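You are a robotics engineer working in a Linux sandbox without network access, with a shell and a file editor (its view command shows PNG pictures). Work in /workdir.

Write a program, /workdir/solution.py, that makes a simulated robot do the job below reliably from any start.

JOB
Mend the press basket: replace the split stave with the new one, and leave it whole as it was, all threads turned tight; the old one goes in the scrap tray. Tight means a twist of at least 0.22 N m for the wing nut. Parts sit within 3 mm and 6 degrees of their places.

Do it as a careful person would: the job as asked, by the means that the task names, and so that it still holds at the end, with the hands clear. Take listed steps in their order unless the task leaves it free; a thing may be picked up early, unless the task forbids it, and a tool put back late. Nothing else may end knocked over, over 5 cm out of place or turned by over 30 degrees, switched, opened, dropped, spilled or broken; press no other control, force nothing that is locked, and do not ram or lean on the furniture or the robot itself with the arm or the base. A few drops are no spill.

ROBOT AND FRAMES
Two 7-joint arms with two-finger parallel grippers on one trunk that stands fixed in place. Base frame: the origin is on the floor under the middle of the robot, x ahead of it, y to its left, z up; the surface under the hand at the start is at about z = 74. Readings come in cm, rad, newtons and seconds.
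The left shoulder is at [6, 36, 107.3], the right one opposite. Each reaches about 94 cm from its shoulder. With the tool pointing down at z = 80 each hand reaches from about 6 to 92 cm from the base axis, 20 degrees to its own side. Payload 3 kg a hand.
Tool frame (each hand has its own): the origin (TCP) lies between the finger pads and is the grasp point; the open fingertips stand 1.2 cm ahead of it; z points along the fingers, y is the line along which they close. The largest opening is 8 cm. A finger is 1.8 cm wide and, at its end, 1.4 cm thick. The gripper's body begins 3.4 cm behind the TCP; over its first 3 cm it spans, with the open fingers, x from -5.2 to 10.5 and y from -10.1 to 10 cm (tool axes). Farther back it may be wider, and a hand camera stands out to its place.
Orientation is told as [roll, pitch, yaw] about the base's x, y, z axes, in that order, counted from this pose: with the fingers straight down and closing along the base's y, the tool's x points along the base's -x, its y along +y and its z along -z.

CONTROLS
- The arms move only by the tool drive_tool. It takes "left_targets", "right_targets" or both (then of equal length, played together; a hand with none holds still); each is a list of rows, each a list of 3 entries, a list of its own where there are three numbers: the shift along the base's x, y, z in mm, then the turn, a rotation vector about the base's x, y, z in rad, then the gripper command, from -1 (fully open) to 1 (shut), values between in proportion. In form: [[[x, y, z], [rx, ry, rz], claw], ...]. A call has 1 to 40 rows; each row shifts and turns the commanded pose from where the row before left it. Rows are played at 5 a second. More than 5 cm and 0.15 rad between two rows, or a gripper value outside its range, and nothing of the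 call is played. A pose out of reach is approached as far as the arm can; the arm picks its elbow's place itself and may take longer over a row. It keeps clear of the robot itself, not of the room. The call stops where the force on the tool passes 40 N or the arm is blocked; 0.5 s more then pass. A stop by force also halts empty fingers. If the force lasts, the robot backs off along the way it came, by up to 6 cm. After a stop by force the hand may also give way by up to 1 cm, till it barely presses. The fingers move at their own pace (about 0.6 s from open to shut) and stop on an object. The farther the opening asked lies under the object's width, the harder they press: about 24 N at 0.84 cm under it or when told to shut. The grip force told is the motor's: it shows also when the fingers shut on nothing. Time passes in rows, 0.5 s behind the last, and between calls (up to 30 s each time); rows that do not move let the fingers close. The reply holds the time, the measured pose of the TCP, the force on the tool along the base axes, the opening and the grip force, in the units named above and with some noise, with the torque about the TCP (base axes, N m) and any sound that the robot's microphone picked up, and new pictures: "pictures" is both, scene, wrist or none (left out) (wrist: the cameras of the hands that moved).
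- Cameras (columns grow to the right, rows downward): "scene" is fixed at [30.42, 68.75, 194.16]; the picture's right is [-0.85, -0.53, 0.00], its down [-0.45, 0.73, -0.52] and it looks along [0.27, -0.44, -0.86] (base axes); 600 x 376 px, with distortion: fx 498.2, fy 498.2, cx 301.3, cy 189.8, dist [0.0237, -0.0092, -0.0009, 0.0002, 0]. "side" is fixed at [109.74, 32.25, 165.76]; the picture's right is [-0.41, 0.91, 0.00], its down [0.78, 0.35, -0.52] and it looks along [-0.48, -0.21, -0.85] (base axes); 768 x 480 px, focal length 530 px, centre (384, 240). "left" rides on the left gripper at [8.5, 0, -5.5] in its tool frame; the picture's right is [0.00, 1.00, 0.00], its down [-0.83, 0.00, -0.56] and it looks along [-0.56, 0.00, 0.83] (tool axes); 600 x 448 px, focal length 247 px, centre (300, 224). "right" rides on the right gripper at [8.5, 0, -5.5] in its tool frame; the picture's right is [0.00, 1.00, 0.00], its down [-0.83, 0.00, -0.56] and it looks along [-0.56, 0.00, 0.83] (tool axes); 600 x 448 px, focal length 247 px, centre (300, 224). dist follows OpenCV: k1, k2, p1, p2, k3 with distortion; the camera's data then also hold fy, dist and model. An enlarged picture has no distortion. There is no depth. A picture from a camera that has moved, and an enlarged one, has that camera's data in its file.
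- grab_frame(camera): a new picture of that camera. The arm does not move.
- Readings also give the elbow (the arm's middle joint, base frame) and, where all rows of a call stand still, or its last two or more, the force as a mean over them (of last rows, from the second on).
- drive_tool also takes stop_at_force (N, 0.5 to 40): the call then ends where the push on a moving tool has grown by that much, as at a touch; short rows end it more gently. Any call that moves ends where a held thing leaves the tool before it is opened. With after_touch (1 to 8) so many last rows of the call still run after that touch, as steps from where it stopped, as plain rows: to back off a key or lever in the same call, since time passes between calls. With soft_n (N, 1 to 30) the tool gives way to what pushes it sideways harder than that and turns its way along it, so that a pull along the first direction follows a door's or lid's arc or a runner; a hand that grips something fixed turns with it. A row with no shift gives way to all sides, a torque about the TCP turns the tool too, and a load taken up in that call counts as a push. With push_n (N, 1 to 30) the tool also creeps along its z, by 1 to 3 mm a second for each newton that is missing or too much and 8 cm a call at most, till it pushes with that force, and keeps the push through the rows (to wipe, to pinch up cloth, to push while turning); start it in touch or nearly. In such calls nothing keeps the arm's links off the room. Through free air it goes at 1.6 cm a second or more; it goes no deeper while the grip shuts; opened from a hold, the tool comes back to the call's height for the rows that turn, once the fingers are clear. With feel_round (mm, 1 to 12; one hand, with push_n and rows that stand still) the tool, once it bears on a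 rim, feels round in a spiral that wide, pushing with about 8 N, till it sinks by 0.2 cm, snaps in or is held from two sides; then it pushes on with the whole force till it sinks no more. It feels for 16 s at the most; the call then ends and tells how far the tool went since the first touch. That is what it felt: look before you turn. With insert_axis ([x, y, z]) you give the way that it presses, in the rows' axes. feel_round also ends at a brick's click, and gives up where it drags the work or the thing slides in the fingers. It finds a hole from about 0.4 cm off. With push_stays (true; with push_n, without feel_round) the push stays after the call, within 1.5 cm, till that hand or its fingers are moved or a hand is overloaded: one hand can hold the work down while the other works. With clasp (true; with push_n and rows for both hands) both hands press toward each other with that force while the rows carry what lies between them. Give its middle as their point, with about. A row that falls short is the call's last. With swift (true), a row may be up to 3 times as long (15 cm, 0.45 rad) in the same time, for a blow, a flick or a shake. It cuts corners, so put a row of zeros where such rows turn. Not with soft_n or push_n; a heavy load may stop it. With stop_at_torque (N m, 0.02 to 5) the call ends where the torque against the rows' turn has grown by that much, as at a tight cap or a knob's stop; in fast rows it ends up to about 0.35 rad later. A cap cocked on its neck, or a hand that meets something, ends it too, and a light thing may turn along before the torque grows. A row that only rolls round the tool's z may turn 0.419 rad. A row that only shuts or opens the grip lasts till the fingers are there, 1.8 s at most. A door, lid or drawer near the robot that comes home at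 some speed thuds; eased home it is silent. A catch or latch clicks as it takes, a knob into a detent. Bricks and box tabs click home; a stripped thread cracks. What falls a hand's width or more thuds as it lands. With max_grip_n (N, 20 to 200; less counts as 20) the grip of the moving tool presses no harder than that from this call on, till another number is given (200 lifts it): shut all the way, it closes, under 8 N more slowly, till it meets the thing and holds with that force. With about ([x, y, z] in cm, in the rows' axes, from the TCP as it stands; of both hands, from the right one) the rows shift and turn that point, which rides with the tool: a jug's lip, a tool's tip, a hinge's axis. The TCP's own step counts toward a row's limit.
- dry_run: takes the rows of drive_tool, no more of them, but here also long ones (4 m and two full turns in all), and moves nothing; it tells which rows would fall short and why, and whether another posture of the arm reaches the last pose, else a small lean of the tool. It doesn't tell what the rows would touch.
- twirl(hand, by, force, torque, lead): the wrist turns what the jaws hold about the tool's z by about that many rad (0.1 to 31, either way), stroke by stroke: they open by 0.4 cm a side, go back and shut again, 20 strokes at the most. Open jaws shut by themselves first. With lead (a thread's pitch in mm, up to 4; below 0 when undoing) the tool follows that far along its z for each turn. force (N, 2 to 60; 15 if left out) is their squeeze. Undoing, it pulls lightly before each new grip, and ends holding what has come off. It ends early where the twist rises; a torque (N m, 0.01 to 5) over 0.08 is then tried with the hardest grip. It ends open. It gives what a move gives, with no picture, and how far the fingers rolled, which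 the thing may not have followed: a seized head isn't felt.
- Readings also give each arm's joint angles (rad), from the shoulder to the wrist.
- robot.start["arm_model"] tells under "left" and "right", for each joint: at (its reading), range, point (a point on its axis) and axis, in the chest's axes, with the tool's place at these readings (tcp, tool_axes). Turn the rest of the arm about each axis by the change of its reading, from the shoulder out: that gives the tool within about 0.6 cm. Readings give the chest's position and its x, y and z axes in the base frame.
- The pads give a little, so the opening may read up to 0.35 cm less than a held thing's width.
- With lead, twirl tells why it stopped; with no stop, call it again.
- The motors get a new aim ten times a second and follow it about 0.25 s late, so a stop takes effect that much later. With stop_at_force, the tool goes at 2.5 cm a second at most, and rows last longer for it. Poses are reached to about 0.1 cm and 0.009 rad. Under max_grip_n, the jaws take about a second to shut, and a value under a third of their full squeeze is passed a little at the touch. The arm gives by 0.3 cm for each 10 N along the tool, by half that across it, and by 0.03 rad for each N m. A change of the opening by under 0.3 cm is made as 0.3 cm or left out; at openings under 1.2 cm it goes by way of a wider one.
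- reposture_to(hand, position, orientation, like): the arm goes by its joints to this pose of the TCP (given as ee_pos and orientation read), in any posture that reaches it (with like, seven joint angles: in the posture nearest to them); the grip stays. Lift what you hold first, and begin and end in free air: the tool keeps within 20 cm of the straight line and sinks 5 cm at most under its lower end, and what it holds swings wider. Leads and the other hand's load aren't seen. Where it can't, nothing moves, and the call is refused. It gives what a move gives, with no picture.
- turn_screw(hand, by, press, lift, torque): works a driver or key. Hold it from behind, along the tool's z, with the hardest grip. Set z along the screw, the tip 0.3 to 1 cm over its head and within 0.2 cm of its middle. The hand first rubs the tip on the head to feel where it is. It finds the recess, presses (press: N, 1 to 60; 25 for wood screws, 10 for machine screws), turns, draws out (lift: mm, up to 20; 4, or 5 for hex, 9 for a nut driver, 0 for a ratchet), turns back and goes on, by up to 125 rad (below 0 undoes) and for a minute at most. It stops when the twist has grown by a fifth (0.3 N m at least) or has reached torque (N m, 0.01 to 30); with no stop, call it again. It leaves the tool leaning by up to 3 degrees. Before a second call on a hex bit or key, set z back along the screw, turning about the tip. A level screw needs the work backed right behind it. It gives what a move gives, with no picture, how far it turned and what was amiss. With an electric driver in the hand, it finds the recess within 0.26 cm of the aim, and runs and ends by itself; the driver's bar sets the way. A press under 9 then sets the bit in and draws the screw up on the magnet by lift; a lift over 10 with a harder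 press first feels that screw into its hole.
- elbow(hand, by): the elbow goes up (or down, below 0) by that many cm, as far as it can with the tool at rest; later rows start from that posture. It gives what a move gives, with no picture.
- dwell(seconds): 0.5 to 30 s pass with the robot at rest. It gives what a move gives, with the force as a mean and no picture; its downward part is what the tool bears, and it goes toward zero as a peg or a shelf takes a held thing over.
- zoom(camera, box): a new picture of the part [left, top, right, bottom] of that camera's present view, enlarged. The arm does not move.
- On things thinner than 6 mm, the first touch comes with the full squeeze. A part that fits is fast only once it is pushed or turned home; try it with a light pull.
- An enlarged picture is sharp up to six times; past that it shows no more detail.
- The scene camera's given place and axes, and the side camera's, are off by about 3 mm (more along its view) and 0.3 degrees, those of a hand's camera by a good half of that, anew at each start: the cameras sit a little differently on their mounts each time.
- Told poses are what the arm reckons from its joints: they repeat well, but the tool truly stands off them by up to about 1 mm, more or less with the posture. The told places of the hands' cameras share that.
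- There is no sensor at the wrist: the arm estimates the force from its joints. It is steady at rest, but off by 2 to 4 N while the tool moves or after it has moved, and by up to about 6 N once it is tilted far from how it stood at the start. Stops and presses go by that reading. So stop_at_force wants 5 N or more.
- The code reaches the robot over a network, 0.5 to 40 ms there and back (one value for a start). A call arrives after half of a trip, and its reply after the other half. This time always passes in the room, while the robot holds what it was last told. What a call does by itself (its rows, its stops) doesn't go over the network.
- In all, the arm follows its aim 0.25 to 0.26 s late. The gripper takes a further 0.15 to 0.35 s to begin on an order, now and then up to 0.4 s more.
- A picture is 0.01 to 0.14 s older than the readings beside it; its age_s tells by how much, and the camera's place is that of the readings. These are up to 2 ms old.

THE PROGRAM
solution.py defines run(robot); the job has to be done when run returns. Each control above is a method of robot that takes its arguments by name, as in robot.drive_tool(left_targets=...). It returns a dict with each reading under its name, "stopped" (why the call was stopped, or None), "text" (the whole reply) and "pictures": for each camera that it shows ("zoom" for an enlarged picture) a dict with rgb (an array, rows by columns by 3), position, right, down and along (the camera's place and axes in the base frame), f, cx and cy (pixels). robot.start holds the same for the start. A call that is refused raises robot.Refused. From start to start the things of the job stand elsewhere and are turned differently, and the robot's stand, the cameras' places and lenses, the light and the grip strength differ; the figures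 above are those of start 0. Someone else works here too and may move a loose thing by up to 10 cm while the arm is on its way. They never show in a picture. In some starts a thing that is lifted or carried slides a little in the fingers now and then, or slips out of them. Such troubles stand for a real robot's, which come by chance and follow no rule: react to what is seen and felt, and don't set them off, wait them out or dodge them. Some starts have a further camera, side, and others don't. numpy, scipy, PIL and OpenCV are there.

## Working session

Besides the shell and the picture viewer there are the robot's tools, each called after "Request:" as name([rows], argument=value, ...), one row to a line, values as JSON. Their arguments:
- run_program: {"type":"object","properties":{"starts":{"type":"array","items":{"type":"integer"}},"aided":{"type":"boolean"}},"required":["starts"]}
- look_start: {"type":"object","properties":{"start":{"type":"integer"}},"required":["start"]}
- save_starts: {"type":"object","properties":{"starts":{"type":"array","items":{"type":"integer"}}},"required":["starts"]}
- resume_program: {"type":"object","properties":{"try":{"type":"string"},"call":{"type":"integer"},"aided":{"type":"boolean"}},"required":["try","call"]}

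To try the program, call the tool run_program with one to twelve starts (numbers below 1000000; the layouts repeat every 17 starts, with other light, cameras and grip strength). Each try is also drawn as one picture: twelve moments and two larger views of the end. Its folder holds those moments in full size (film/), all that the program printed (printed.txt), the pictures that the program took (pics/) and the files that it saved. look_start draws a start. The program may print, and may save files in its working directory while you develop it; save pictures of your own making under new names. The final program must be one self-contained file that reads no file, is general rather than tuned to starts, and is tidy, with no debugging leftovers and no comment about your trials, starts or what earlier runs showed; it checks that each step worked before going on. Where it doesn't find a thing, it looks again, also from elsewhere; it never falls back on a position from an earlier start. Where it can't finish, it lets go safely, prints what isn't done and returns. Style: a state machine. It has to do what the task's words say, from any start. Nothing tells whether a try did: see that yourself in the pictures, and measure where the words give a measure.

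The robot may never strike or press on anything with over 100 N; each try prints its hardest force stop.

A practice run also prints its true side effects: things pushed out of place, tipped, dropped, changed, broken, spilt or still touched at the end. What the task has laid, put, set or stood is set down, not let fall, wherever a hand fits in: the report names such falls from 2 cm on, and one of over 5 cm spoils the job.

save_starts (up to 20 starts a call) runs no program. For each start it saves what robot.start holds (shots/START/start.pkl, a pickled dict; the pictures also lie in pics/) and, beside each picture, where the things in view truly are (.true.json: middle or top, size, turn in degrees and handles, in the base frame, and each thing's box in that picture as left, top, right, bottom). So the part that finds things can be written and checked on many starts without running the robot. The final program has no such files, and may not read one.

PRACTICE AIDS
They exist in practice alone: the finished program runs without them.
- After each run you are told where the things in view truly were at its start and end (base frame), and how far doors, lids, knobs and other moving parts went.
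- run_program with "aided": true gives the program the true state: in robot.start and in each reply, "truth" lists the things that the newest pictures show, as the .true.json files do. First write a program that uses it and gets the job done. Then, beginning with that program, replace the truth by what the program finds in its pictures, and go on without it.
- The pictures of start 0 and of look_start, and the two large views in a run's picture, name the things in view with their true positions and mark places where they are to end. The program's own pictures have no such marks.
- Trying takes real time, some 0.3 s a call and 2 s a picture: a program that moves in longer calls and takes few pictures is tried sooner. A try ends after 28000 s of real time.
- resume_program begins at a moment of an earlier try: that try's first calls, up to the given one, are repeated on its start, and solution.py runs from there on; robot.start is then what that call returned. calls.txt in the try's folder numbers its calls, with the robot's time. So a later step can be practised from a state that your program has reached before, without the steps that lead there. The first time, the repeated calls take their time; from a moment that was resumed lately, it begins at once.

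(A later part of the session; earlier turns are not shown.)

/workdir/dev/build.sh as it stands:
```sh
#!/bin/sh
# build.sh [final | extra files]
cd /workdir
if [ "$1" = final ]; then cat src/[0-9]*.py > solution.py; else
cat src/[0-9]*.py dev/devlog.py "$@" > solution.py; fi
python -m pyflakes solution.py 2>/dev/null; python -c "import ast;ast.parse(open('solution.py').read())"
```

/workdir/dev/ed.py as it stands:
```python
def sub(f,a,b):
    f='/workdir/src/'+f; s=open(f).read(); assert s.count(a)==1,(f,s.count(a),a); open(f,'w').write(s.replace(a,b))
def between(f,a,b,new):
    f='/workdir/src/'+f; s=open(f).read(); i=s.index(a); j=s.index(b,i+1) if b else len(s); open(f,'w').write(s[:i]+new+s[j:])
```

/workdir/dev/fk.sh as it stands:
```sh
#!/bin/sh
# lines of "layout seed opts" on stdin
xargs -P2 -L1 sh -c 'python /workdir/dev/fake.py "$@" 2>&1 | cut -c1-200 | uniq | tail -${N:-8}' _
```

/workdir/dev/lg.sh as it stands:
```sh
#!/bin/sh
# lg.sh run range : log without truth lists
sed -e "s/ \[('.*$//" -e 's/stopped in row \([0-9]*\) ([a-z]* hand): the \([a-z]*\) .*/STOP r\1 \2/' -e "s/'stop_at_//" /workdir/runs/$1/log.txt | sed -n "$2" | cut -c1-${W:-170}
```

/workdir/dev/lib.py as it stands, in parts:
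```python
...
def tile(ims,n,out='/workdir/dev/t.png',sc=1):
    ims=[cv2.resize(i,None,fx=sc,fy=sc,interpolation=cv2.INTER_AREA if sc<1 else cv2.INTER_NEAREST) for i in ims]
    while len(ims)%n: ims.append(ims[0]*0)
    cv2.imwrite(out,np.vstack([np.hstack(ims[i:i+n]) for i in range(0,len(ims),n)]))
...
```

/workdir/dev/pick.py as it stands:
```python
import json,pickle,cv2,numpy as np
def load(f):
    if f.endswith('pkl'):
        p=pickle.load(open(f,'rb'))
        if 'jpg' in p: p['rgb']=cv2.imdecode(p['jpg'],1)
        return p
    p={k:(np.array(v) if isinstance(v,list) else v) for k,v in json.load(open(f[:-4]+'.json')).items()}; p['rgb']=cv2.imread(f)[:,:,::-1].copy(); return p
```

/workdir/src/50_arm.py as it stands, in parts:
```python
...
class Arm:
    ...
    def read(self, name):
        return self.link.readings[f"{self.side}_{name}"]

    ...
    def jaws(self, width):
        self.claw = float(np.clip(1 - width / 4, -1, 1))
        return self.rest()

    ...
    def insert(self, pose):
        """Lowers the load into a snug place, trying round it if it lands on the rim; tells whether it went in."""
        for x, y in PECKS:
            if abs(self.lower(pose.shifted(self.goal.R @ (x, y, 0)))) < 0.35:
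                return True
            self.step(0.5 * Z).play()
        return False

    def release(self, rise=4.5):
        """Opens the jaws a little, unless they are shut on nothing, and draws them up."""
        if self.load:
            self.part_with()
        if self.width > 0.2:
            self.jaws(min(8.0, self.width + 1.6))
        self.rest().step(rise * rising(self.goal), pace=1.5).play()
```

```bash
cd /workdir && W=190 dev/lg.sh 018_start116 '167,190p;303,330p;370,399p'; cat dev/lib.py
```

```text
== lift_hoop
      -> choose_grip [left; grip([-3.41, 4.69, 1.45] yaw 36.0 tilt 180.0 w2.3 usual True)]  0.2s
#121 l t 274.8 [66.45, 2.88, 89.81] [0.002, -0.003, -0.658] F [0.4, -1.6, 0.8] T -0.04 w 5.74 q [0.4, 0.6, 0.1, -0.1]   
#122 look sight f 247 []
      fit_shape sight [70.05, 7.44, 74.07] yaw 105.9 tilt 0.0 sup 0.84 n 971  0.1s
      fit_shape sight [70.05, 7.44, 74.07] yaw 105.9 tilt 0.0 sup 0.83 n 971  0.0s
      best_fit measure_on_basket [70.05, 7.44, 83.87] yaw 105.9 tilt 0.0 sup 0.96 n 415  0.0s
#123 l t 276.3 [66.5, 2.91, 89.72] [-0.004, -0.002, -0.667] F [0.8, -1.7, 0.4] T -0.11 w 4.51 q [0.4, 0.6, 0.1, -0.1]   
#124 l t 278.6 [66.48, 2.88, 85.18] [-0.004, -0.002, -0.665] F [-0.3, -1.0, 0.3] T 0.09 w 4.51 q [0.4, 0.7, 0.1, -0.1] {force': 9}  
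#125 l t 279.9 [66.48, 2.88, 85.19] [-0.004, -0.002, -0.665] F [-0.2, -1.0, 0.3] T 0.09 w 2.26 q [0.4, 0.7, 0.1, -0.1]   
#126 l t 281.8 [66.45, 2.84, 87.82] [-0.007, -0.002, -0.665] F [-0.6, -0.1, -4.2] T -0.06 w 2.26 q [0.4, 0.7, 0.1, -0.1] {force': 12}  
== park_hoop
== park
      -> free_spot [70.0, 39.0, 74.05] yaw 0.0 tilt 0.0  0.0s
      -> choose_place [70.0, 39.0, 74.05] yaw 135.0 tilt 0.0  0.1s
#127 l t 285.0 [69.11, 33.25, 79.29] [-0.009, -0.002, -0.157] F [0.0, 0.1, -4.1] T -0.02 w 2.26 q [0.1, 0.7, -0.1, -0.2]   
#128 look check_hold f 247 []
      fit_about refit [70.04, 39.06, 77.89] yaw 135.1 tilt 0.3 sup 0.90 n 305  0.0s
      -> check_hold True ([-0.01, 5.89, 1.35], [0.0, -0.008, -2.516]) 0.0s
#129 l t 285.8 [69.11, 33.25, 79.32] [-0.007, 0.004, -0.157] F [-0.1, 0.2, -4.3] T 0.01 w 2.26 q [0.1, 0.7, -0.1, -0.2]   
#130 l t 287.7 [69.1, 33.17, 76.19] [-0.007, 0.004, -0.157] F [-1.2, 1.0, -2.0] T 0.11 w 2.26 q [0.1, 0.7, -0.1, -0.2] {force': 8}  
#131 l t 289.6 [69.11, 33.16, 75.42] [-0.003, 0.002, -0.157] F [-1.6, -0.5, -3.1] T 0.06 w 2.26 q [0.1, 0.8, -0.1, -0.2] {force': 6} STOP r7 force
      -> lower -0.01  0.0s
#132 l t 291.5 [69.07, 33.22, 79.88] [-0.005, 0.004, -0.157] F [-0.4, 0.9, -3.3] T 0.06 w 3.89 q [0.1, 0.7, -0.1, -0.2]   
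== seat_hoop
== pick_up hoop
      -> choose_grip [left; grip([0.0, 5.8, 1.45] yaw -0.0 tilt 180.0 w2.3 usual True)]  0.1s
#177 r t 382.1 [27.56, -58.25, 111.95] [0.0, -0.002, -0.8] F [-0.6, 0.8, -1.6] T -0.08 w 2.81 q [-0.4, -0.8, -0.3, 0.2]   
#178 l t 385.8 [65.9, 34.85, 83.78] [-0.002, 0.002, -0.78] F [-0.5, -1.0, -0.3] T -0.15 w 3.89 q [0.3, 0.5, -0.3, -0.9]   
#179 look still_there f 284 []
      fit_shape still_there [70.01, 38.93, 74.04] yaw 134.9 tilt 0.3 sup 0.94 n 429  0.0s
      fit_shape still_there [70.01, 38.93, 74.04] yaw 134.9 tilt 0.3 sup 0.94 n 429  0.0s
      -> still_there True  0.1s
#180 l t 387.2 [65.92, 34.83, 83.81] [0.004, -0.011, -0.789] F [-1.8, 0.6, 0.6] T -0.04 w 4.48 q [0.3, 0.5, -0.3, -0.9]   
#181 l t 391.1 [66.01, 34.87, 76.88] [0.007, -0.01, -0.787] F [0.7, 2.2, -0.1] T -0.04 w 4.48 q [0.2, 0.7, -0.2, -1.0] {force': 9} STOP r17 force
!! pick_up the fingers met something on the way to the hoop
!! seat_hoop the fingers met something on the way to the hoop
== recover
#182 l t 392.0 [65.87, 34.8, 76.84] [0.009, -0.009, -0.788] F [-0.8, -0.6, -1.0] T -0.02 w 6.07 q [0.2, 0.7, -0.2, -0.9]  STOP r1 force
!! recover the left arm was STOP r1 force
== recover
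#183 l t 393.9 [65.86, 34.72, 81.34] [0.009, -0.009, -0.788] F [0.2, 1.4, -0.7] T -0.1 w 7.66 q [0.3, 0.6, -0.2, -0.9]   ['stops so far: 1, the hardest at 40 N']
== seat_hoop
== pick_up hoop
      -> choose_grip [left; grip([-3.41, 4.69, 1.45] yaw 36.0 tilt 180.0 w2.3 usual True)]  0.1s
#184 l t 396.7 [69.17, 33.22, 83.79] [-0.003, -0.003, -0.156] F [-1.1, -0.7, -1.7] T 0.04 w 7.66 q [0.4, 0.6, -0.3, -0.3]   ['stops so far: 1, the hardest at 40 N']
#185 look still_there f 283 []
      fit_shape still_there [70.16, 38.76, 74.04] yaw 133.7 tilt 0.9 sup 0.04 n 494  0.0s
      -> still_there False  0.1s
== search_loose hoop
#186 l t 399.9 [51.97, 24.0, 116.05] [-0.002, 0.099, -0.004] F [0.6, -0.2, 0.3] T -0.01 w 7.96 q [0.6, -0.2, -0.3, 0.3]   ['stops so far: 1, the hardest at 40 N']
#187 look survey_views f 247 []
      fit_about leads [62.34, 43.35, 77.68] yaw 114.3 tilt 35.1 sup 0.14 n 1440  0.0s
      fit_any_way inspect [62.15, 43.39, 74.07] yaw 138.2 tilt 0.5 sup 0.89 n 1363  1.6s
      -> choose_grip [left; grip([-3.41, 4.69, 1.45] yaw 36.0 tilt 180.0 w2.3 usual True)]  0.1s
#197 l t 435.9 [61.62, 37.72, 83.86] [-0.011, 0.0, -0.101] F [-0.2, 1.9, -0.7] T -0.04 w 7.96 q [0.3, 0.4, -0.4, -0.3]   ['stops so far: 1, the hardest at 40 N']
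#198 l t 437.2 [61.61, 37.72, 83.87] [-0.009, 0.0, -0.101] F [0.0, 1.8, -0.5] T -0.04 w 4.48 q [0.3, 0.4, -0.4, -0.3]   ['stops so far: 1, the hardest at 40 N']
#199 l t 441.9 [61.56, 37.69, 75.69] [-0.009, 0.0, -0.101] F [0.3, -0.1, -0.3] T -0.01 w 4.48 q [0.3, 0.6, -0.3, -0.4] {force': 9}  ['stops so far: 1, the hardest at 40 N']
#200 l t 443.7 [61.55, 37.67, 75.72] [-0.007, -0.007, -0.1] F [-1.0, -0.9, -0.8] T -0.01 w 2.26 q [0.3, 0.6, -0.3, -0.4]   ['stops so far: 1, the hardest at 40 N']
#201 l t 445.6 [61.49, 37.66, 78.26] [-0.011, -0.005, -0.101] F [-2.3, 0.6, -2.4] T 0.0 w 2.26 q [0.3, 0.6, -0.3, -0.4] {force': 12}  ['stops so far: 1, the hardest at 40 N']
#202 l t 446.5 [61.46, 37.71, 80.29] [-0.011, -0.005, -0.099] F [0.4, -0.8, -1.7] T 0.16 w 2.26 q [0.3, 0.5, -0.3, -0.4]   ['stops so far: 1, the hardest at 40 N']
#203 look check_hold f 247 []
      fit_about refit [62.09, 43.55, 78.61] yaw 138.3 tilt 0.2 sup 0.88 n 311  0.0s
      -> check_hold True ([-0.04, 5.9, 1.62], [-0.006, -0.012, -2.513]) 0.1s
#204 l t 449.9 [66.46, 2.76, 90.33] [-0.009, -0.005, -0.67] F [-1.2, -1.2, -2.6] T 0.03 w 2.26 q [0.6, 0.6, -0.1, -0.2]   ['stops so far: 1, the hardest at 40 N']
#205 look sight f 247 []
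      fit_shape sight [70.05, 7.43, 74.08] yaw 105.8 tilt 0.0 sup 0.76 n 687  0.1s
      fit_shape sight [70.05, 7.43, 74.09] yaw 105.8 tilt 0.0 sup 0.76 n 688  0.0s
#206 look check_hold f 247 []
      fit_about refit [70.04, 7.26, 88.67] yaw 105.7 tilt 0.2 sup 0.92 n 308  0.0s
      -> check_hold True ([0.0, 5.77, 1.61], [-0.006, -0.013, -2.514]) 0.1s
#207 l t 450.9 [66.5, 2.9, 90.33] [-0.007, -0.005, -0.67] F [0.2, -1.5, -2.7] T 0.05 w 2.26 q [0.6, 0.6, -0.1, -0.2]   ['stops so far: 1, the hardest at 40 N']
#208 l t 453.0 [66.49, 2.91, 86.33] [-0.007, -0.005, -0.67] F [-1.2, -1.6, -4.3] T -0.05 w 2.26 q [0.6, 0.7, -0.2, -0.3] {force': 10}  ['stops so far: 1, the hardest at 40 N']
#209 l t 455.1 [66.49, 2.88, 85.53] [-0.005, -0.005, -0.67] F [-1.2, -2.2, -3.5] T 0.03 w 2.26 q [0.6, 0.7, -0.2, -0.3] {force': 8} STOP r8 force
      -> lower -0.03  0.0s
#210 l t 457.0 [66.44, 2.97, 89.99] [-0.005, -0.005, -0.67] F [-1.3, 1.0, -2.6] T -0.05 w 3.85 q [0.6, 0.6, -0.2, -0.2]   ['stops so far: 1, the hardest at 40 N']
== check_hoop
#211 l t 458.5 [70.02, 7.5, 95.06] [-0.004, -0.001, -0.419] F [-1.4, -0.2, -1.3] T -0.04 w 3.85 q [0.6, 0.6, -0.2, -0.1]   ['stops so far: 1, the hardest at 40 N']
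#212 look sight f 247 []
      fit_shape sight [70.06, 7.39, 74.07] yaw 105.9 tilt 0.0 sup 0.81 n 1006  0.1s
      fit_shape sight [70.06, 7.39, 74.07] yaw 105.9 tilt 0.0 sup 0.81 n 1006  0.1s
      best_fit measure_on_basket [70.07, 7.37, 83.84] yaw 105.4 tilt 0.5 sup 0.89 n 456  0.0s
import sys,glob,time,os,pickle,json; sys.path.insert(0,'/workdir/dev')
from pick import load
for f in sorted(glob.glob('/workdir/src/[0-9]*.py')): exec(compile(open(f).read(),f,'exec'))
def draw(view,shapes,eye=None,bl=()):
    im=np.clip(view.image,0,255).astype('u1')[:,:,::-1].copy()
    for shape in shapes:
        pt,px,n,o,c=visible_edges(view,eye or view.eye,shape,Pose(),list(bl)+view.blockers)
        for q,oo in zip(px,o): cv2.circle(im,(int((q[0]-.5)*16),int((q[1]-.5)*16)),14,(0,255,0) if oo else (255,255,0),-1,cv2.LINE_AA,4)
    return im
def tile(ims,n,out='/workdir/dev/t.png',sc=1):
    ims=[cv2.resize(i,None,fx=sc,fy=sc,interpolation=cv2.INTER_AREA if sc<1 else cv2.INTER_NEAREST) for i in ims]
    while len(ims)%n: ims.append(ims[0]*0)
    cv2.imwrite(out,np.vstack([np.hstack(ims[i:i+n]) for i in range(0,len(ims),n)]))
def mkview(p,tone=None,mount=None):
    bl=[finger_shape(p['width']).placed(Pose(p['tcp'],p['R']))]
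    return View(p,p.get('mount',np.zeros(6)) if mount is None else mount,p.get('tone',np.zeros(3)) if tone is None else tone,bl)
def tabletone(v):
    t,s=v.spread(tone_of(v.image),level_grid((68,10),45,1,74)[33:58]); return np.median(t[s],0)
def truth(p,n): return [t for t in p['truth'] if t['name']==n]
class Rb: pass
def job(s):
    r=Rb(); r.start=pickle.load(open(f'/workdir/shots/{s%17}/start.pkl','rb')); j=Job(r)
    T={t['name']:t for f in glob.glob(f'/workdir/shots/{s%17}/pics/*.true.json') for t in json.load(open(f))['things']}
    P=lambda n,z: upright([*T[n].get('centre',T[n].get('top'))[:2],z],math.radians(T[n]['yaw']))
    j.basket.pose=P('juice pan',74); j.tray.pose=P('basket scrap',74); j.new.pose=j.holder.pose=P('new stave',74.8); j.arm=j.arms[0]
    return j
def roomjob(s,run='012'):
    j=job(s); vs=[]
    for f in sorted(glob.glob(f'/workdir/runs/{run}_start{s}/pic_*survey_views.pkl'))[:2]:
        p=load(f); v=mkview(p); v.table_tone=tabletone(v); vs.append(v)
    j.map_table(vs); return j
def anyroom(s):
    for d in sorted(glob.glob('/workdir/runs/01[2-9]_start*'),reverse=True):
        r,n=os.path.basename(d).split('_start')
        if int(n)%17==s%17 and len(glob.glob(d+'/pic_*survey_views.pkl'))>=2: return roomjob(int(n),r)
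```

```bash
cd /workdir && ls runs/018_start115/ | grep pkl | tr '\n' ' ' | cut -c1-1500; cat > /tmp/v.py <<'E'
exec(open('/workdir/dev/lib.py').read())
ims=[]
for f in sys.argv[2:]:
    p=load(glob.glob('/workdir/runs/'+f+'*')[0]); ims.append(p['rgb'][:,:,::-1])
h=min(i.shape[0] for i in ims); w=min(i.shape[1] for i in ims)
tile([cv2.resize(i,(w,h)) for i in ims],int(sys.argv[1]))
E
python /tmp/v.py 2 018_start115/pic_179 018_start115/pic_246 018_start116/pic_179 018_start116/pic_185
```

```text
pic_002_survey_views.pkl pic_004_survey_views.pkl pic_006_survey_views.pkl pic_008_survey_views.pkl pic_011_sight.pkl pic_013_turned_views.pkl pic_015_turned_views.pkl pic_020_sight.pkl pic_021_sight_nut.pkl pic_028_sight.pkl pic_029_sight_nut.pkl pic_063_check_hold.pkl pic_069_sight.pkl pic_070_sight_nut.pkl pic_077_sight.pkl pic_078_sight_nut.pkl pic_118_check_hold.pkl pic_125_sight.pkl pic_127_turned_views.pkl pic_129_turned_views.pkl pic_131_sight.pkl pic_137_check_hold.pkl pic_143_sight.pkl pic_145_sight.pkl pic_151_sight.pkl pic_152_check_hold.pkl pic_158_sight.pkl pic_161_still_there.pkl pic_167_check_hold.pkl pic_169_sight.pkl pic_170_check_hold.pkl pic_172_sight.pkl pic_173_check_hold.pkl pic_179_sight.pkl pic_182_still_there.pkl pic_189_survey_views.pkl pic_191_survey_views.pkl pic_194_inspect.pkl pic_196_turned_views.pkl pic_198_turned_views.pkl pic_206_survey_views.pkl pic_208_survey_views.pkl pic_211_inspect.pkl pic_213_turned_views.pkl pic_215_turned_views.pkl pic_221_survey_views.pkl pic_223_survey_views.pkl pic_226_inspect.pkl pic_228_turned_views.pkl pic_230_turned_views.pkl pic_237_check_hold.pkl pic_239_sight.pkl pic_240_check_hold.pkl pic_246_sight.pkl pic_248_still_there.pkl pic_254_check_hold.pkl pic_256_sight.pkl pic_257_check_hold.pkl pic_258_perch_nut.pkl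 pic_264_sight.pkl pic_265_sight_nut.pkl pic_302_sight.pkl pic_303_sight_nut.pkl pic_306_still_there.pkl pic_312_check_hold.pkl pic_314_sight.pkl pic_315_check_hold.pkl pic_316_perch_nut.pkl pic_322_s
```

View /workdir/dev/t.png

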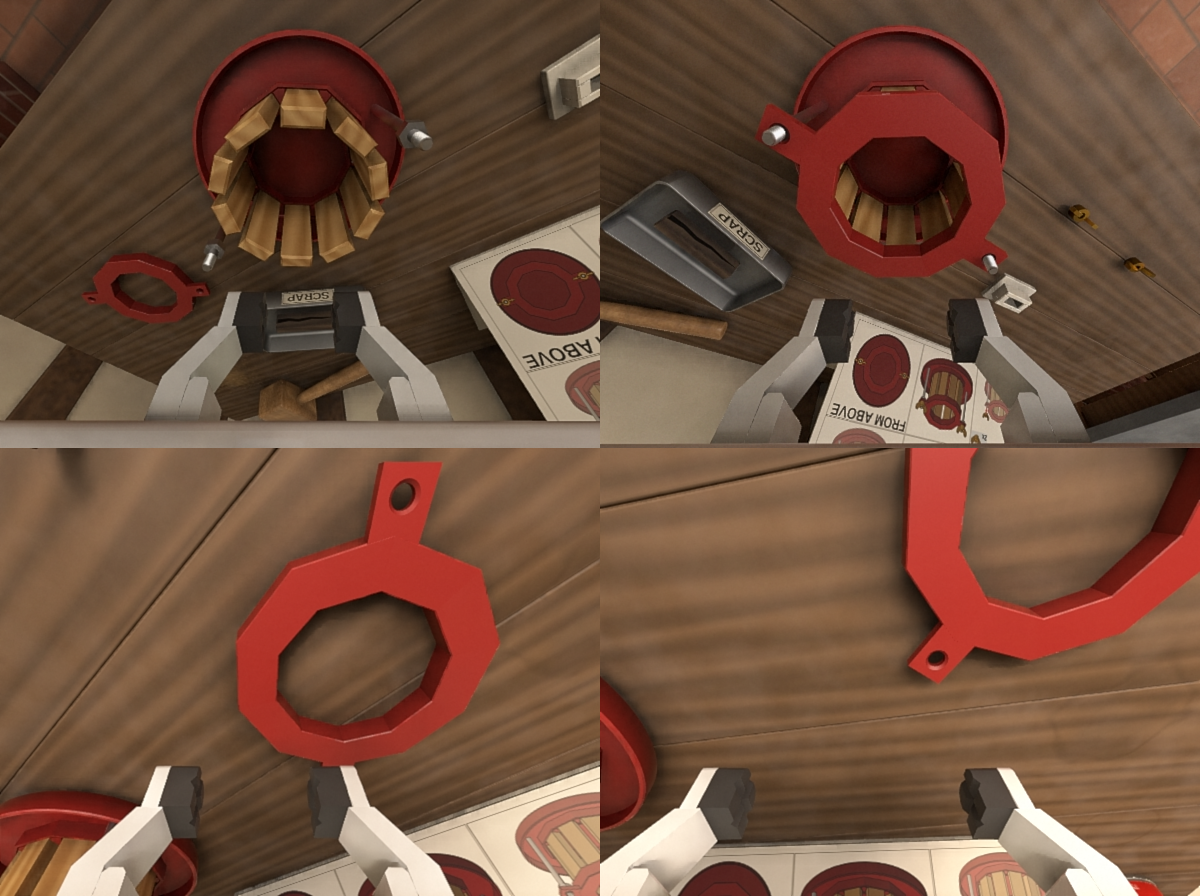

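```bash
cd /workdir && for s in 112 113 114 115 116 117 118 119 120 121 122 123; do echo -n "$s: "; grep -h 'nip_up' runs/018_start$s/log.txt | awk '{printf "%s ",$3}'; echo -n " | lower: "; grep -h -e '-> lower' runs/018_start$s/log.txt | awk '{printf "%s ",$3}'; echo; done; W=200 dev/lg.sh 018_start112 '1,700p' | grep -n -B12 'nip_up' | tail -32
```

```text
112: 0.62 0.7  | lower: 0.03 0.04 -0.04 0.07 -0.09 0.05 0.05 
113: 0.65 0.61  | lower: 0.0 0.0 -0.0 0.02 -0.06 0.05 0.6 0.09 
114: 0.08 0.67 0.62  | lower: 0.02 0.05 -0.03 0.07 -0.05 -0.01 0.61 0.08 
115: 0.62 0.64  | lower: -0.0 -0.01 0.29 0.11 -0.07 0.04 0.01 
116: 0.66 0.61  | lower: 0.04 0.04 -0.01 0.0 -0.03 0.01 0.1 
117: 0.62 0.08 0.64  | lower: 0.08 0.0 -0.03 0.05 -0.06 0.09 0.05 
118: 0.61 0.72  | lower: 0.04 0.05 0.0 0.01 -0.06 0.07 -0.05 
119: 0.72 0.64  | lower: 0.02 -0.04 -0.05 0.07 -0.05 0.05 0.03 
120: 0.64 0.66  | lower: 0.05 0.03 -0.03 0.07 0.0 0.02 0.05 
121: 0.71 0.69  | lower: 0.0 0.03 -0.04 0.02 -0.07 0.03 0.05 
122: 0.61 0.64  | lower: 0.01 -0.01 -0.01 0.03 -0.05 0.04 0.63 0.1 
123: 0.67 0.63  | lower: 0.04 -0.04 -0.02 0.06 -0.05 0.02 0.1 
403-#241 l t 514.5 [70.17, 9.62, 87.38] [-0.003, 0.003, 0.402] F [-2.7, -2.4, 2.7] T 0.04 w 1.68 q [0.8, 0.8, -0.5, 0.5]   
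404-#242 l t 518.4 [70.14, 9.59, 87.32] [-0.003, 0.003, -2.744] F [0.9, 0.2, 1.1] T 0.12 w 1.66 q [0.4, 0.7, 0.0, -2.3] {torque': 0.45}  
405-#243 l t 522.9 [70.21, 9.63, 87.32] [-0.007, -0.002, 0.401] F [-0.3, -0.3, 1.9] T 0.09 w 1.66 q [0.8, 0.8, -0.5, 0.5]   
406-#244 l t 526.8 [70.09, 9.56, 87.25] [-0.005, -0.002, -2.749] F [-1.8, -1.8, 1.6] T 0.05 w 1.66 q [0.4, 0.7, 0.0, -2.3] {torque': 0.45}  
407-#245 l t 531.5 [70.16, 9.6, 87.23] [-0.007, 0.003, 0.402] F [-1.2, -1.0, 1.8] T 0.1 w 1.68 q [0.8, 0.8, -0.6, 0.5]   
408-#246 l t 535.1 [70.18, 9.61, 87.22] [-0.003, 0.002, -2.389] F [-1.0, -1.4, -1.3] T 0.04 w 1.58 q [0.4, 0.7, -0.0, -2.0] {torque': 0.45} STOP r16 torque
409-#247 l t 536.0 [70.16, 9.6, 87.22] [-0.003, 0.002, -2.431] F [-1.3, -3.0, -0.9] T 0.33 w 1.6 q [0.4, 0.7, -0.0, -2.1]   
410-#248 l t 536.9 [70.15, 9.59, 87.22] [-0.003, 0.002, -2.48] F [-1.7, -2.2, -1.1] T 0.22 w 1.6 q [0.4, 0.7, -0.0, -2.1]   
411-#249 l t 537.8 [70.14, 9.59, 87.22] [-0.002, 0.002, -2.527] F [-2.0, -2.3, -1.7] T 0.23 w 1.64 q [0.4, 0.7, -0.0, -2.1]   
412-#250 l t 538.7 [70.14, 9.58, 87.22] [-0.004, 0.002, -2.576] F [-1.4, -0.8, 0.1] T 0.69 w 1.64 q [0.4, 0.7, -0.0, -2.2]   
413-#251 l t 539.6 [70.14, 9.58, 87.22] [-0.004, 0.004, -2.599] F [-0.9, -0.9, -0.5] T 0.7 w 1.66 q [0.4, 0.7, -0.0, -2.2]   
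414-#252 l t 540.5 [70.13, 9.58, 87.22] [-0.002, 0.004, -2.62] F [-1.1, -0.4, -1.0] T 0.5 w 1.66 q [0.4, 0.7, 0.0, -2.2]   
415:      -> nip_up 0.62  0.0s
--
490-#305 l t 664.3 [69.36, -7.57, 87.15] [0.0, 0.002, -2.341] F [1.0, -1.1, -0.4] T 0.31 w 1.6 q [0.6, 0.9, 0.1, -1.7]   
491-#306 l t 665.2 [69.34, -7.58, 87.15] [0.0, 0.002, -2.395] F [-1.0, 0.5, -1.1] T 0.33 w 1.64 q [0.6, 0.9, 0.1, -1.8]   
492-#307 l t 666.1 [69.33, -7.6, 87.15] [0.0, 0.002, -2.445] F [-1.8, -0.9, -1.1] T 0.28 w 1.66 q [0.5, 0.9, 0.1, -1.8]   
493-#308 l t 667.0 [69.32, -7.61, 87.15] [0.0, 0.002, -2.491] F [1.0, -2.7, -0.6] T 0.35 w 1.66 q [0.5, 0.9, 0.1, -1.8]   
494-#309 l t 667.9 [69.32, -7.61, 87.15] [0.0, 0.002, -2.536] F [-0.3, -0.5, 0.5] T 0.53 w 1.68 q [0.5, 0.9, 0.1, -1.9]   
495-#310 l t 668.8 [69.32, -7.61, 87.15] [0.0, 0.002, -2.586] F [0.1, -1.7, -0.3] T 0.39 w 1.68 q [0.5, 0.9, 0.1, -1.9]   
496-#311 l t 669.7 [69.32, -7.61, 87.15] [-0.001, 0.0, -2.634] F [0.4, -1.9, -0.3] T 0.24 w 1.68 q [0.5, 1.0, 0.1, -2.0]   
497-#312 l t 670.6 [69.32, -7.61, 87.15] [-0.003, 0.0, -2.683] F [0.1, -1.1, 0.1] T 0.5 w 1.7 q [0.5, 1.0, 0.1, -2.0]   
498-#313 l t 671.5 [69.32, -7.61, 87.15] [-0.004, -0.002, -2.726] F [0.2, -4.3, -0.4] T 0.44 w 1.7 q [0.5, 1.0, 0.1, -2.1]   
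499-#314 l t 672.5 [69.32, -7.61, 87.15] [-0.002, -0.004, -2.777] F [0.6, -4.5, 0.3] T 0.61 w 1.72 q [0.5, 1.0, 0.2, -2.1]   
500-#315 l t 673.5 [69.33, -7.61, 87.15] [-0.004, -0.002, -2.824] F [0.4, -3.4, 0.0] T 0.75 w 1.72 q [0.5, 1.0, 0.2, -2.2]   
501-#316 l t 674.4 [69.33, -7.61, 87.15] [-0.005, -0.002, -2.847] F [0.1, -1.7, -0.2] T 0.79 w 1.72 q [0.5, 1.0, 0.2, -2.2]   
502:      -> nip_up 0.7  0.1s
```

```bash
cd /workdir && ls runs | tr '\n' ' '; echo; for d in runs/01[0-2]_* runs/014_* runs/016_* runs/018_*; do [ -f $d/log.txt ] && grep -q 'left the tool' $d/log.txt && ! grep -q INJECT $d/log.txt && { echo "## $d"; W=150 dev/lg.sh $(basename $d) '1,2000p' | grep '^#[0-9]* [lr] t\|^==' | grep -B4 'held' | head -24; }; done
```

```text
002_start7 003_start7 004_start7 005_start7 006_start0 006_start1 006_start2 006_start3 007_start7 008_start0 008_start1 008_start2 008_start3 008_start4 008_start5 008_start6 008_start7 008_start8 009_start0 009_start1 009_start2 009_start3 009_start5 010_start0 010_start1 010_start2 010_start3 011_start2 012_start10 012_start11 012_start12 012_start13 012_start14 012_start15 012_start4 012_start5 012_start6 012_start7 012_start8 012_start9 013_start17 013_start18 013_start19 013_start20 013_start21 013_start22 013_start23 013_start29 013_start30 013_start31 013_start32 013_start33 014_start18 014_start22 014_start29 014_start33 015_start34 015_start35 015_start36 015_start37 015_start38 015_start39 015_start40 015_start41 015_start43 015_start46 015_start49 015_start50 016_start100 016_start101 016_start102 016_start103 016_start104 016_start105 016_start106 016_start107 016_start108 016_start109 016_start110 016_start111 017_start106 018_start112 018_start113 018_start114 018_start115 018_start116 018_start117 018_start118 018_start119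 018_start120 018_start121 018_start122 018_start123 
## runs/010_start0
#199 l t 424.3 [69.02, 52.86, 80.15] [-0.003, 0.0, 1.045] F [1.1, 0.5, 1.2] T -0.05 w 5.59 q7 0.417   
#200 l t 426.6 [69.0, 52.85, 75.92] [-0.002, 0.002, 1.052] F [0.1, -0.2, 1.5] T 0.1 w 5.59 q7 0.393 {force': 9}  
#201 l t 428.2 [69.01, 52.88, 76.03] [-0.002, 0.002, 1.052] F [-0.6, -0.1, 0.5] T 0.12 w 4.14 q7 0.393   
== perch_nut
#202 l t 430.5 [70.54, 36.7, 91.69] [0.005, -0.002, 0.344] F [1.4, 0.7, 0.6] T -0.11 w 0.68 q7 0.117  STOP r10 held
## runs/010_start1
#186 l t 395.2 [53.39, 39.21, 75.83] [0.0, 0.002, -0.115] F [-1.2, 0.1, 0.4] T 0.05 w 4.44 q7 -0.543 {force': 9}  
#187 l t 396.5 [53.39, 39.21, 75.8] [0.002, 0.002, -0.115] F [-1.4, -0.1, 0.3] T 0.07 w 2.27 q7 -0.541   
#188 l t 398.0 [53.36, 39.19, 80.78] [-0.003, 0.002, -0.116] F [0.0, 0.2, -1.7] T 0.02 w 2.27 q7 -0.456   
== seat_hoop
#190 l t 399.5 [50.51, 31.74, 91.87] [0.012, -0.005, -0.311] F [-0.5, 0.5, -0.3] T -0.01 w 0.0 q7 -0.171  STOP r6 held
## runs/012_start13
#215 r t 435.8 [79.76, -16.02, 94.89] [0.002, 0.209, -0.346] F [-0.5, 1.3, 0.9] T 0.0 w 1.21 q7 0.606   ['right hand out of reach, approached as far a
== recover
#216 r t 436.5 [79.79, -16.05, 94.91] [0.002, 0.209, -0.346] F [-0.5, 1.2, 0.4] T 0.06 w 1.21 q7 0.604   
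== park
#217 r t 438.7 [76.46, -41.85, 91.64] [-0.004, 0.021, -0.742] F [-1.5, 1.9, -0.1] T 0.04 w 0.0 q7 0.651  STOP r9 held
## runs/016_start100
#222 l t 491.1 [73.98, 21.98, 75.88] [0.0, -0.001, -2.613] F [0.4, -0.2, 0.3] T 0.12 w 5.67 q [0.2, 0.9, 0.1, -2.4] {force': 9}  
#223 l t 492.4 [73.99, 21.94, 75.88] [0.0, -0.002, -2.607] F [0.2, -0.8, 0.4] T 0.09 w 4.13 q [0.2, 0.9, 0.1, -2.4]   
#224 l t 494.4 [74.04, 21.98, 78.45] [0.0, -0.002, -2.607] F [0.1, -0.9, -0.2] T -0.04 w 4.13 q [0.1, 0.8, 0.1, -2.4] {force': 12}  
#225 l t 495.3 [74.01, 22.0, 80.41] [0.0, -0.002, -2.607] F [0.1, -0.1, -0.3] T 0.02 w 4.13 q [0.1, 0.8, 0.1, -2.4]   
#227 l t 497.0 [73.29, 21.48, 90.67] [0.005, 0.002, -2.336] F [0.4, 0.6, -0.8] T 0.08 w 0.0 q [0.2, 0.6, 0.1, -2.1]  STOP r6 held
## runs/016_start106
#65 l t 152.5 [76.75, 26.28, 90.98] [0.0, -0.002, -1.574] F [-1.3, 0.2, 2.5] T -0.08 w 0.0 q [-0.1, 0.7, 0.3, -1.3]   
#68 l t 155.7 [76.68, 26.31, 90.91] [0.0, 0.004, -2.515] F [-2.0, 1.2, 2.0] T 0.02 w 5.72 q [-0.2, 0.7, 0.4, -2.2]   
#69 l t 157.6 [76.69, 26.27, 87.89] [0.0, 0.003, -2.512] F [-0.4, -0.2, 0.3] T 0.13 w 5.72 q [-0.2, 0.8, 0.4, -2.2] {force': 9}  
#70 l t 159.6 [76.68, 26.34, 87.86] [0.0, -0.003, -2.512] F [-4.1, 0.7, 0.9] T -0.01 w 4.1 q [-0.2, 0.8, 0.4, -2.2]   
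#71 l t 160.7 [76.71, 26.25, 87.89] [0.002, 0.0, -1.328] F [-1.1, -1.1, 1.5] T -0.1 w 1.62 q [-0.0, 0.7, 0.2, -1.1]  STOP r4 held
--
#73 l t 165.2 [76.72, 26.31, 91.81] [-0.002, -0.002, -2.513] F [-0.4, 0.2, -0.3] T 0.03 w 3.21 q [-0.2, 0.7, 0.4, -2.2]   
#76 l t 167.1 [76.77, 26.17, 91.76] [-0.002, -0.002, -2.529] F [-0.3, 0.4, -0.4] T -0.03 w 5.7 q [-0.2, 0.7, 0.4, -2.2]   
#77 l t 169.2 [76.76, 26.21, 87.87] [-0.002, -0.002, -2.529] F [-1.1, -0.7, 0.4] T 0.2 w 5.7 q [-0.2, 0.8, 0.4, -2.2] {force': 9}  
#78 l t 170.6 [76.71, 26.36, 87.86] [0.0, 0.002, -2.525] F [-2.8, 2.6, 1.5] T 0.02 w 4.1 q [-0.2, 0.8, 0.4, -2.2]   
#79 l t 171.8 [76.74, 26.24, 87.92] [0.0, 0.005, -1.344] F [-0.8, 1.7, 0.7] T -0.02 w 1.62 q [-0.0, 0.7, 0.2, -1.1]  STOP r4 held
--
#88 l t 185.3 [76.72, 26.34, 87.98] [0.0, -0.009, 0.647] F [1.1, 2.6, 0.4] T -0.09 w 4.1 q [0.3, 0.7, -0.2, 0.7]   
#89 l t 187.0 [76.75, 26.21, 89.41] [-0.002, -0.007, 0.646] F [0.3, -0.4, 0.3] T -0.25 w 4.1 q [0.3, 0.7, -0.2, 0.7] {force': 8}  
== park_nut
== park
#90 l t 188.8 [68.05, 35.05, 90.46] [-0.007, -0.007, 0.569] F [0.6, -0.3, 0.6] T 0.0 w 0.0 q [0.2, 0.4, -0.2, 0.5]  STOP r6 held
--
#164 l t 349.2 [80.78, 9.68, 87.95] [-0.003, -0.005, 0.445] F [-0.8, -0.1, -0.9] T -0.07 w 4.13 q [0.4, 1.1, -0.1, 0.8]   
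#165 l t 351.0 [80.8, 9.68, 89.33] [-0.003, -0.005, 0.445] F [-1.1, 1.0, -1.1] T -0.23 w 4.13 q [0.4, 1.1, -0.1, 0.8] {force': 8}  
== park_nut
== park
#166 l t 353.1 [66.79, 0.21, 90.42] [-0.005, -0.007, 0.082] F [1.2, -0.2, 0.3] T -0.01 w 0.0 q [0.5, 0.7, 0.0, 0.6]  STOP r8 held
--
## runs/016_start109
#111 l t 259.2 [61.2, 1.62, 87.99] [-0.004, 0.002, 0.234] F [-3.0, -0.9, -0.8] T 0.06 w 4.13 q [0.5, 0.5, 0.0, 0.8]   
#112 l t 260.9 [61.31, 1.63, 89.44] [-0.004, 0.0, 0.229] F [0.7, 0.2, 1.2] T -0.1 w 4.13 q [0.5, 0.5, 0.0, 0.8] {force': 8}  
== park_nut
== park
#113 l t 263.4 [49.06, -6.95, 79.66] [-0.008, -0.002, -0.267] F [0.2, 0.8, -1.4] T 0.16 w 3.12 q [0.7, 0.6, 0.1, 0.6]  STOP r11 held
## runs/018_start115
#181 r t 393.5 [58.02, -30.09, 83.87] [-0.005, 0.0, 1.042] F [-0.8, 0.8, -1.6] T -0.2 w 2.81 q [0.2, 0.3, -0.1, -1.0]   
#183 r t 394.9 [58.03, -29.88, 83.85] [0.002, -0.003, 1.073] F [0.0, -1.0, -1.0] T 0.07 w 4.49 q [0.2, 0.3, -0.1, -1.0]   
#184 r t 398.9 [58.04, -29.91, 75.47] [0.003, -0.003, 1.073] F [-0.1, 0.1, 0.7] T 0.09 w 4.49 q [0.2, 0.6, -0.0, -1.0] {force': 9}  
#185 r t 400.2 [58.03, -29.91, 75.47] [0.003, -0.003, 1.073] F [-0.7, 0.1, 0.7] T 0.14 w 2.26 q [0.2, 0.6, -0.0, -1.0]   
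#186 r t 402.2 [58.02, -29.87, 78.07] [0.002, -0.003, 1.073] F [0.5, 0.2, -2.4] T 0.02 w 0.0 q [0.2, 0.5, -0.1, -1.0] {force': 12} STOP r7 held
--
#199 r t 445.7 [57.28, -33.43, 83.84] [0.003, 0.002, 1.71] F [0.6, 0.1, -1.1] T 0.05 w 8.0 q [0.0, 0.3, 0.0, -1.7]   
#200 r t 447.1 [57.23, -33.33, 83.86] [-0.005, -0.002, 1.711] F [0.7, -0.7, -1.5] T 0.0 w 4.49 q [0.0, 0.3, 0.0, -1.7]   
#201 r t 451.0 [57.26, -33.35, 75.54] [-0.005, -0.002, 1.711] F [-0.1, -0.1, -0.7] T 0.09 w 4.49 q [0.0, 0.5, 0.0, -1.6] {force': 9}  
#202 r t 452.4 [57.25, -33.35, 75.54] [-0.003, -0.002, 1.711] F [-1.5, -0.3, 3.1] T 0.04 w 2.26 q [0.0, 0.5, 0.0, -1.6]   
#203 r t 454.3 [57.21, -33.4, 78.12] [-0.005, -0.002, 1.711] F [-0.2, 0.6, -2.8] T -0.11 w 0.0 q [0.0, 0.5, 0.0, -1.6] {force': 12} STOP r7 held
```

```bash
cd /workdir && cat > /tmp/w.py <<'E'
import sys; sys.path.insert(0,'/workdir/dev')
from ed import *
sub('50_arm.py','''"""Opens the jaws a little, unless they are shut on nothing, and draws them up."""''','''"""Opens the jaws a little, if they are shut on something, and draws them up."""''')
sub('50_arm.py','''        if self.width > 0.2:
            self.jaws(min''','''        if self.claw == 1 and self.width > 0.2:
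            self.jaws(min''')
E
python /tmp/w.py && dev/build.sh && (printf '2 1 move=hoop\n9 2 slip=nut1:2:x\n' | N=6 timeout 500 dev/fk.sh)
```

```text
CONTACT fingers on hoop 19
perch_nut: the wing nut slipped out of the fingers
CONTACT fingers on table 366
RESULT 9 2 {'slip': 'nut1:2:x'} OK sim 618 real 48
CONTACT fingers on hoop 18
RESULT 2 1 {'move': 'hoop'} OK sim 584 real 55
```

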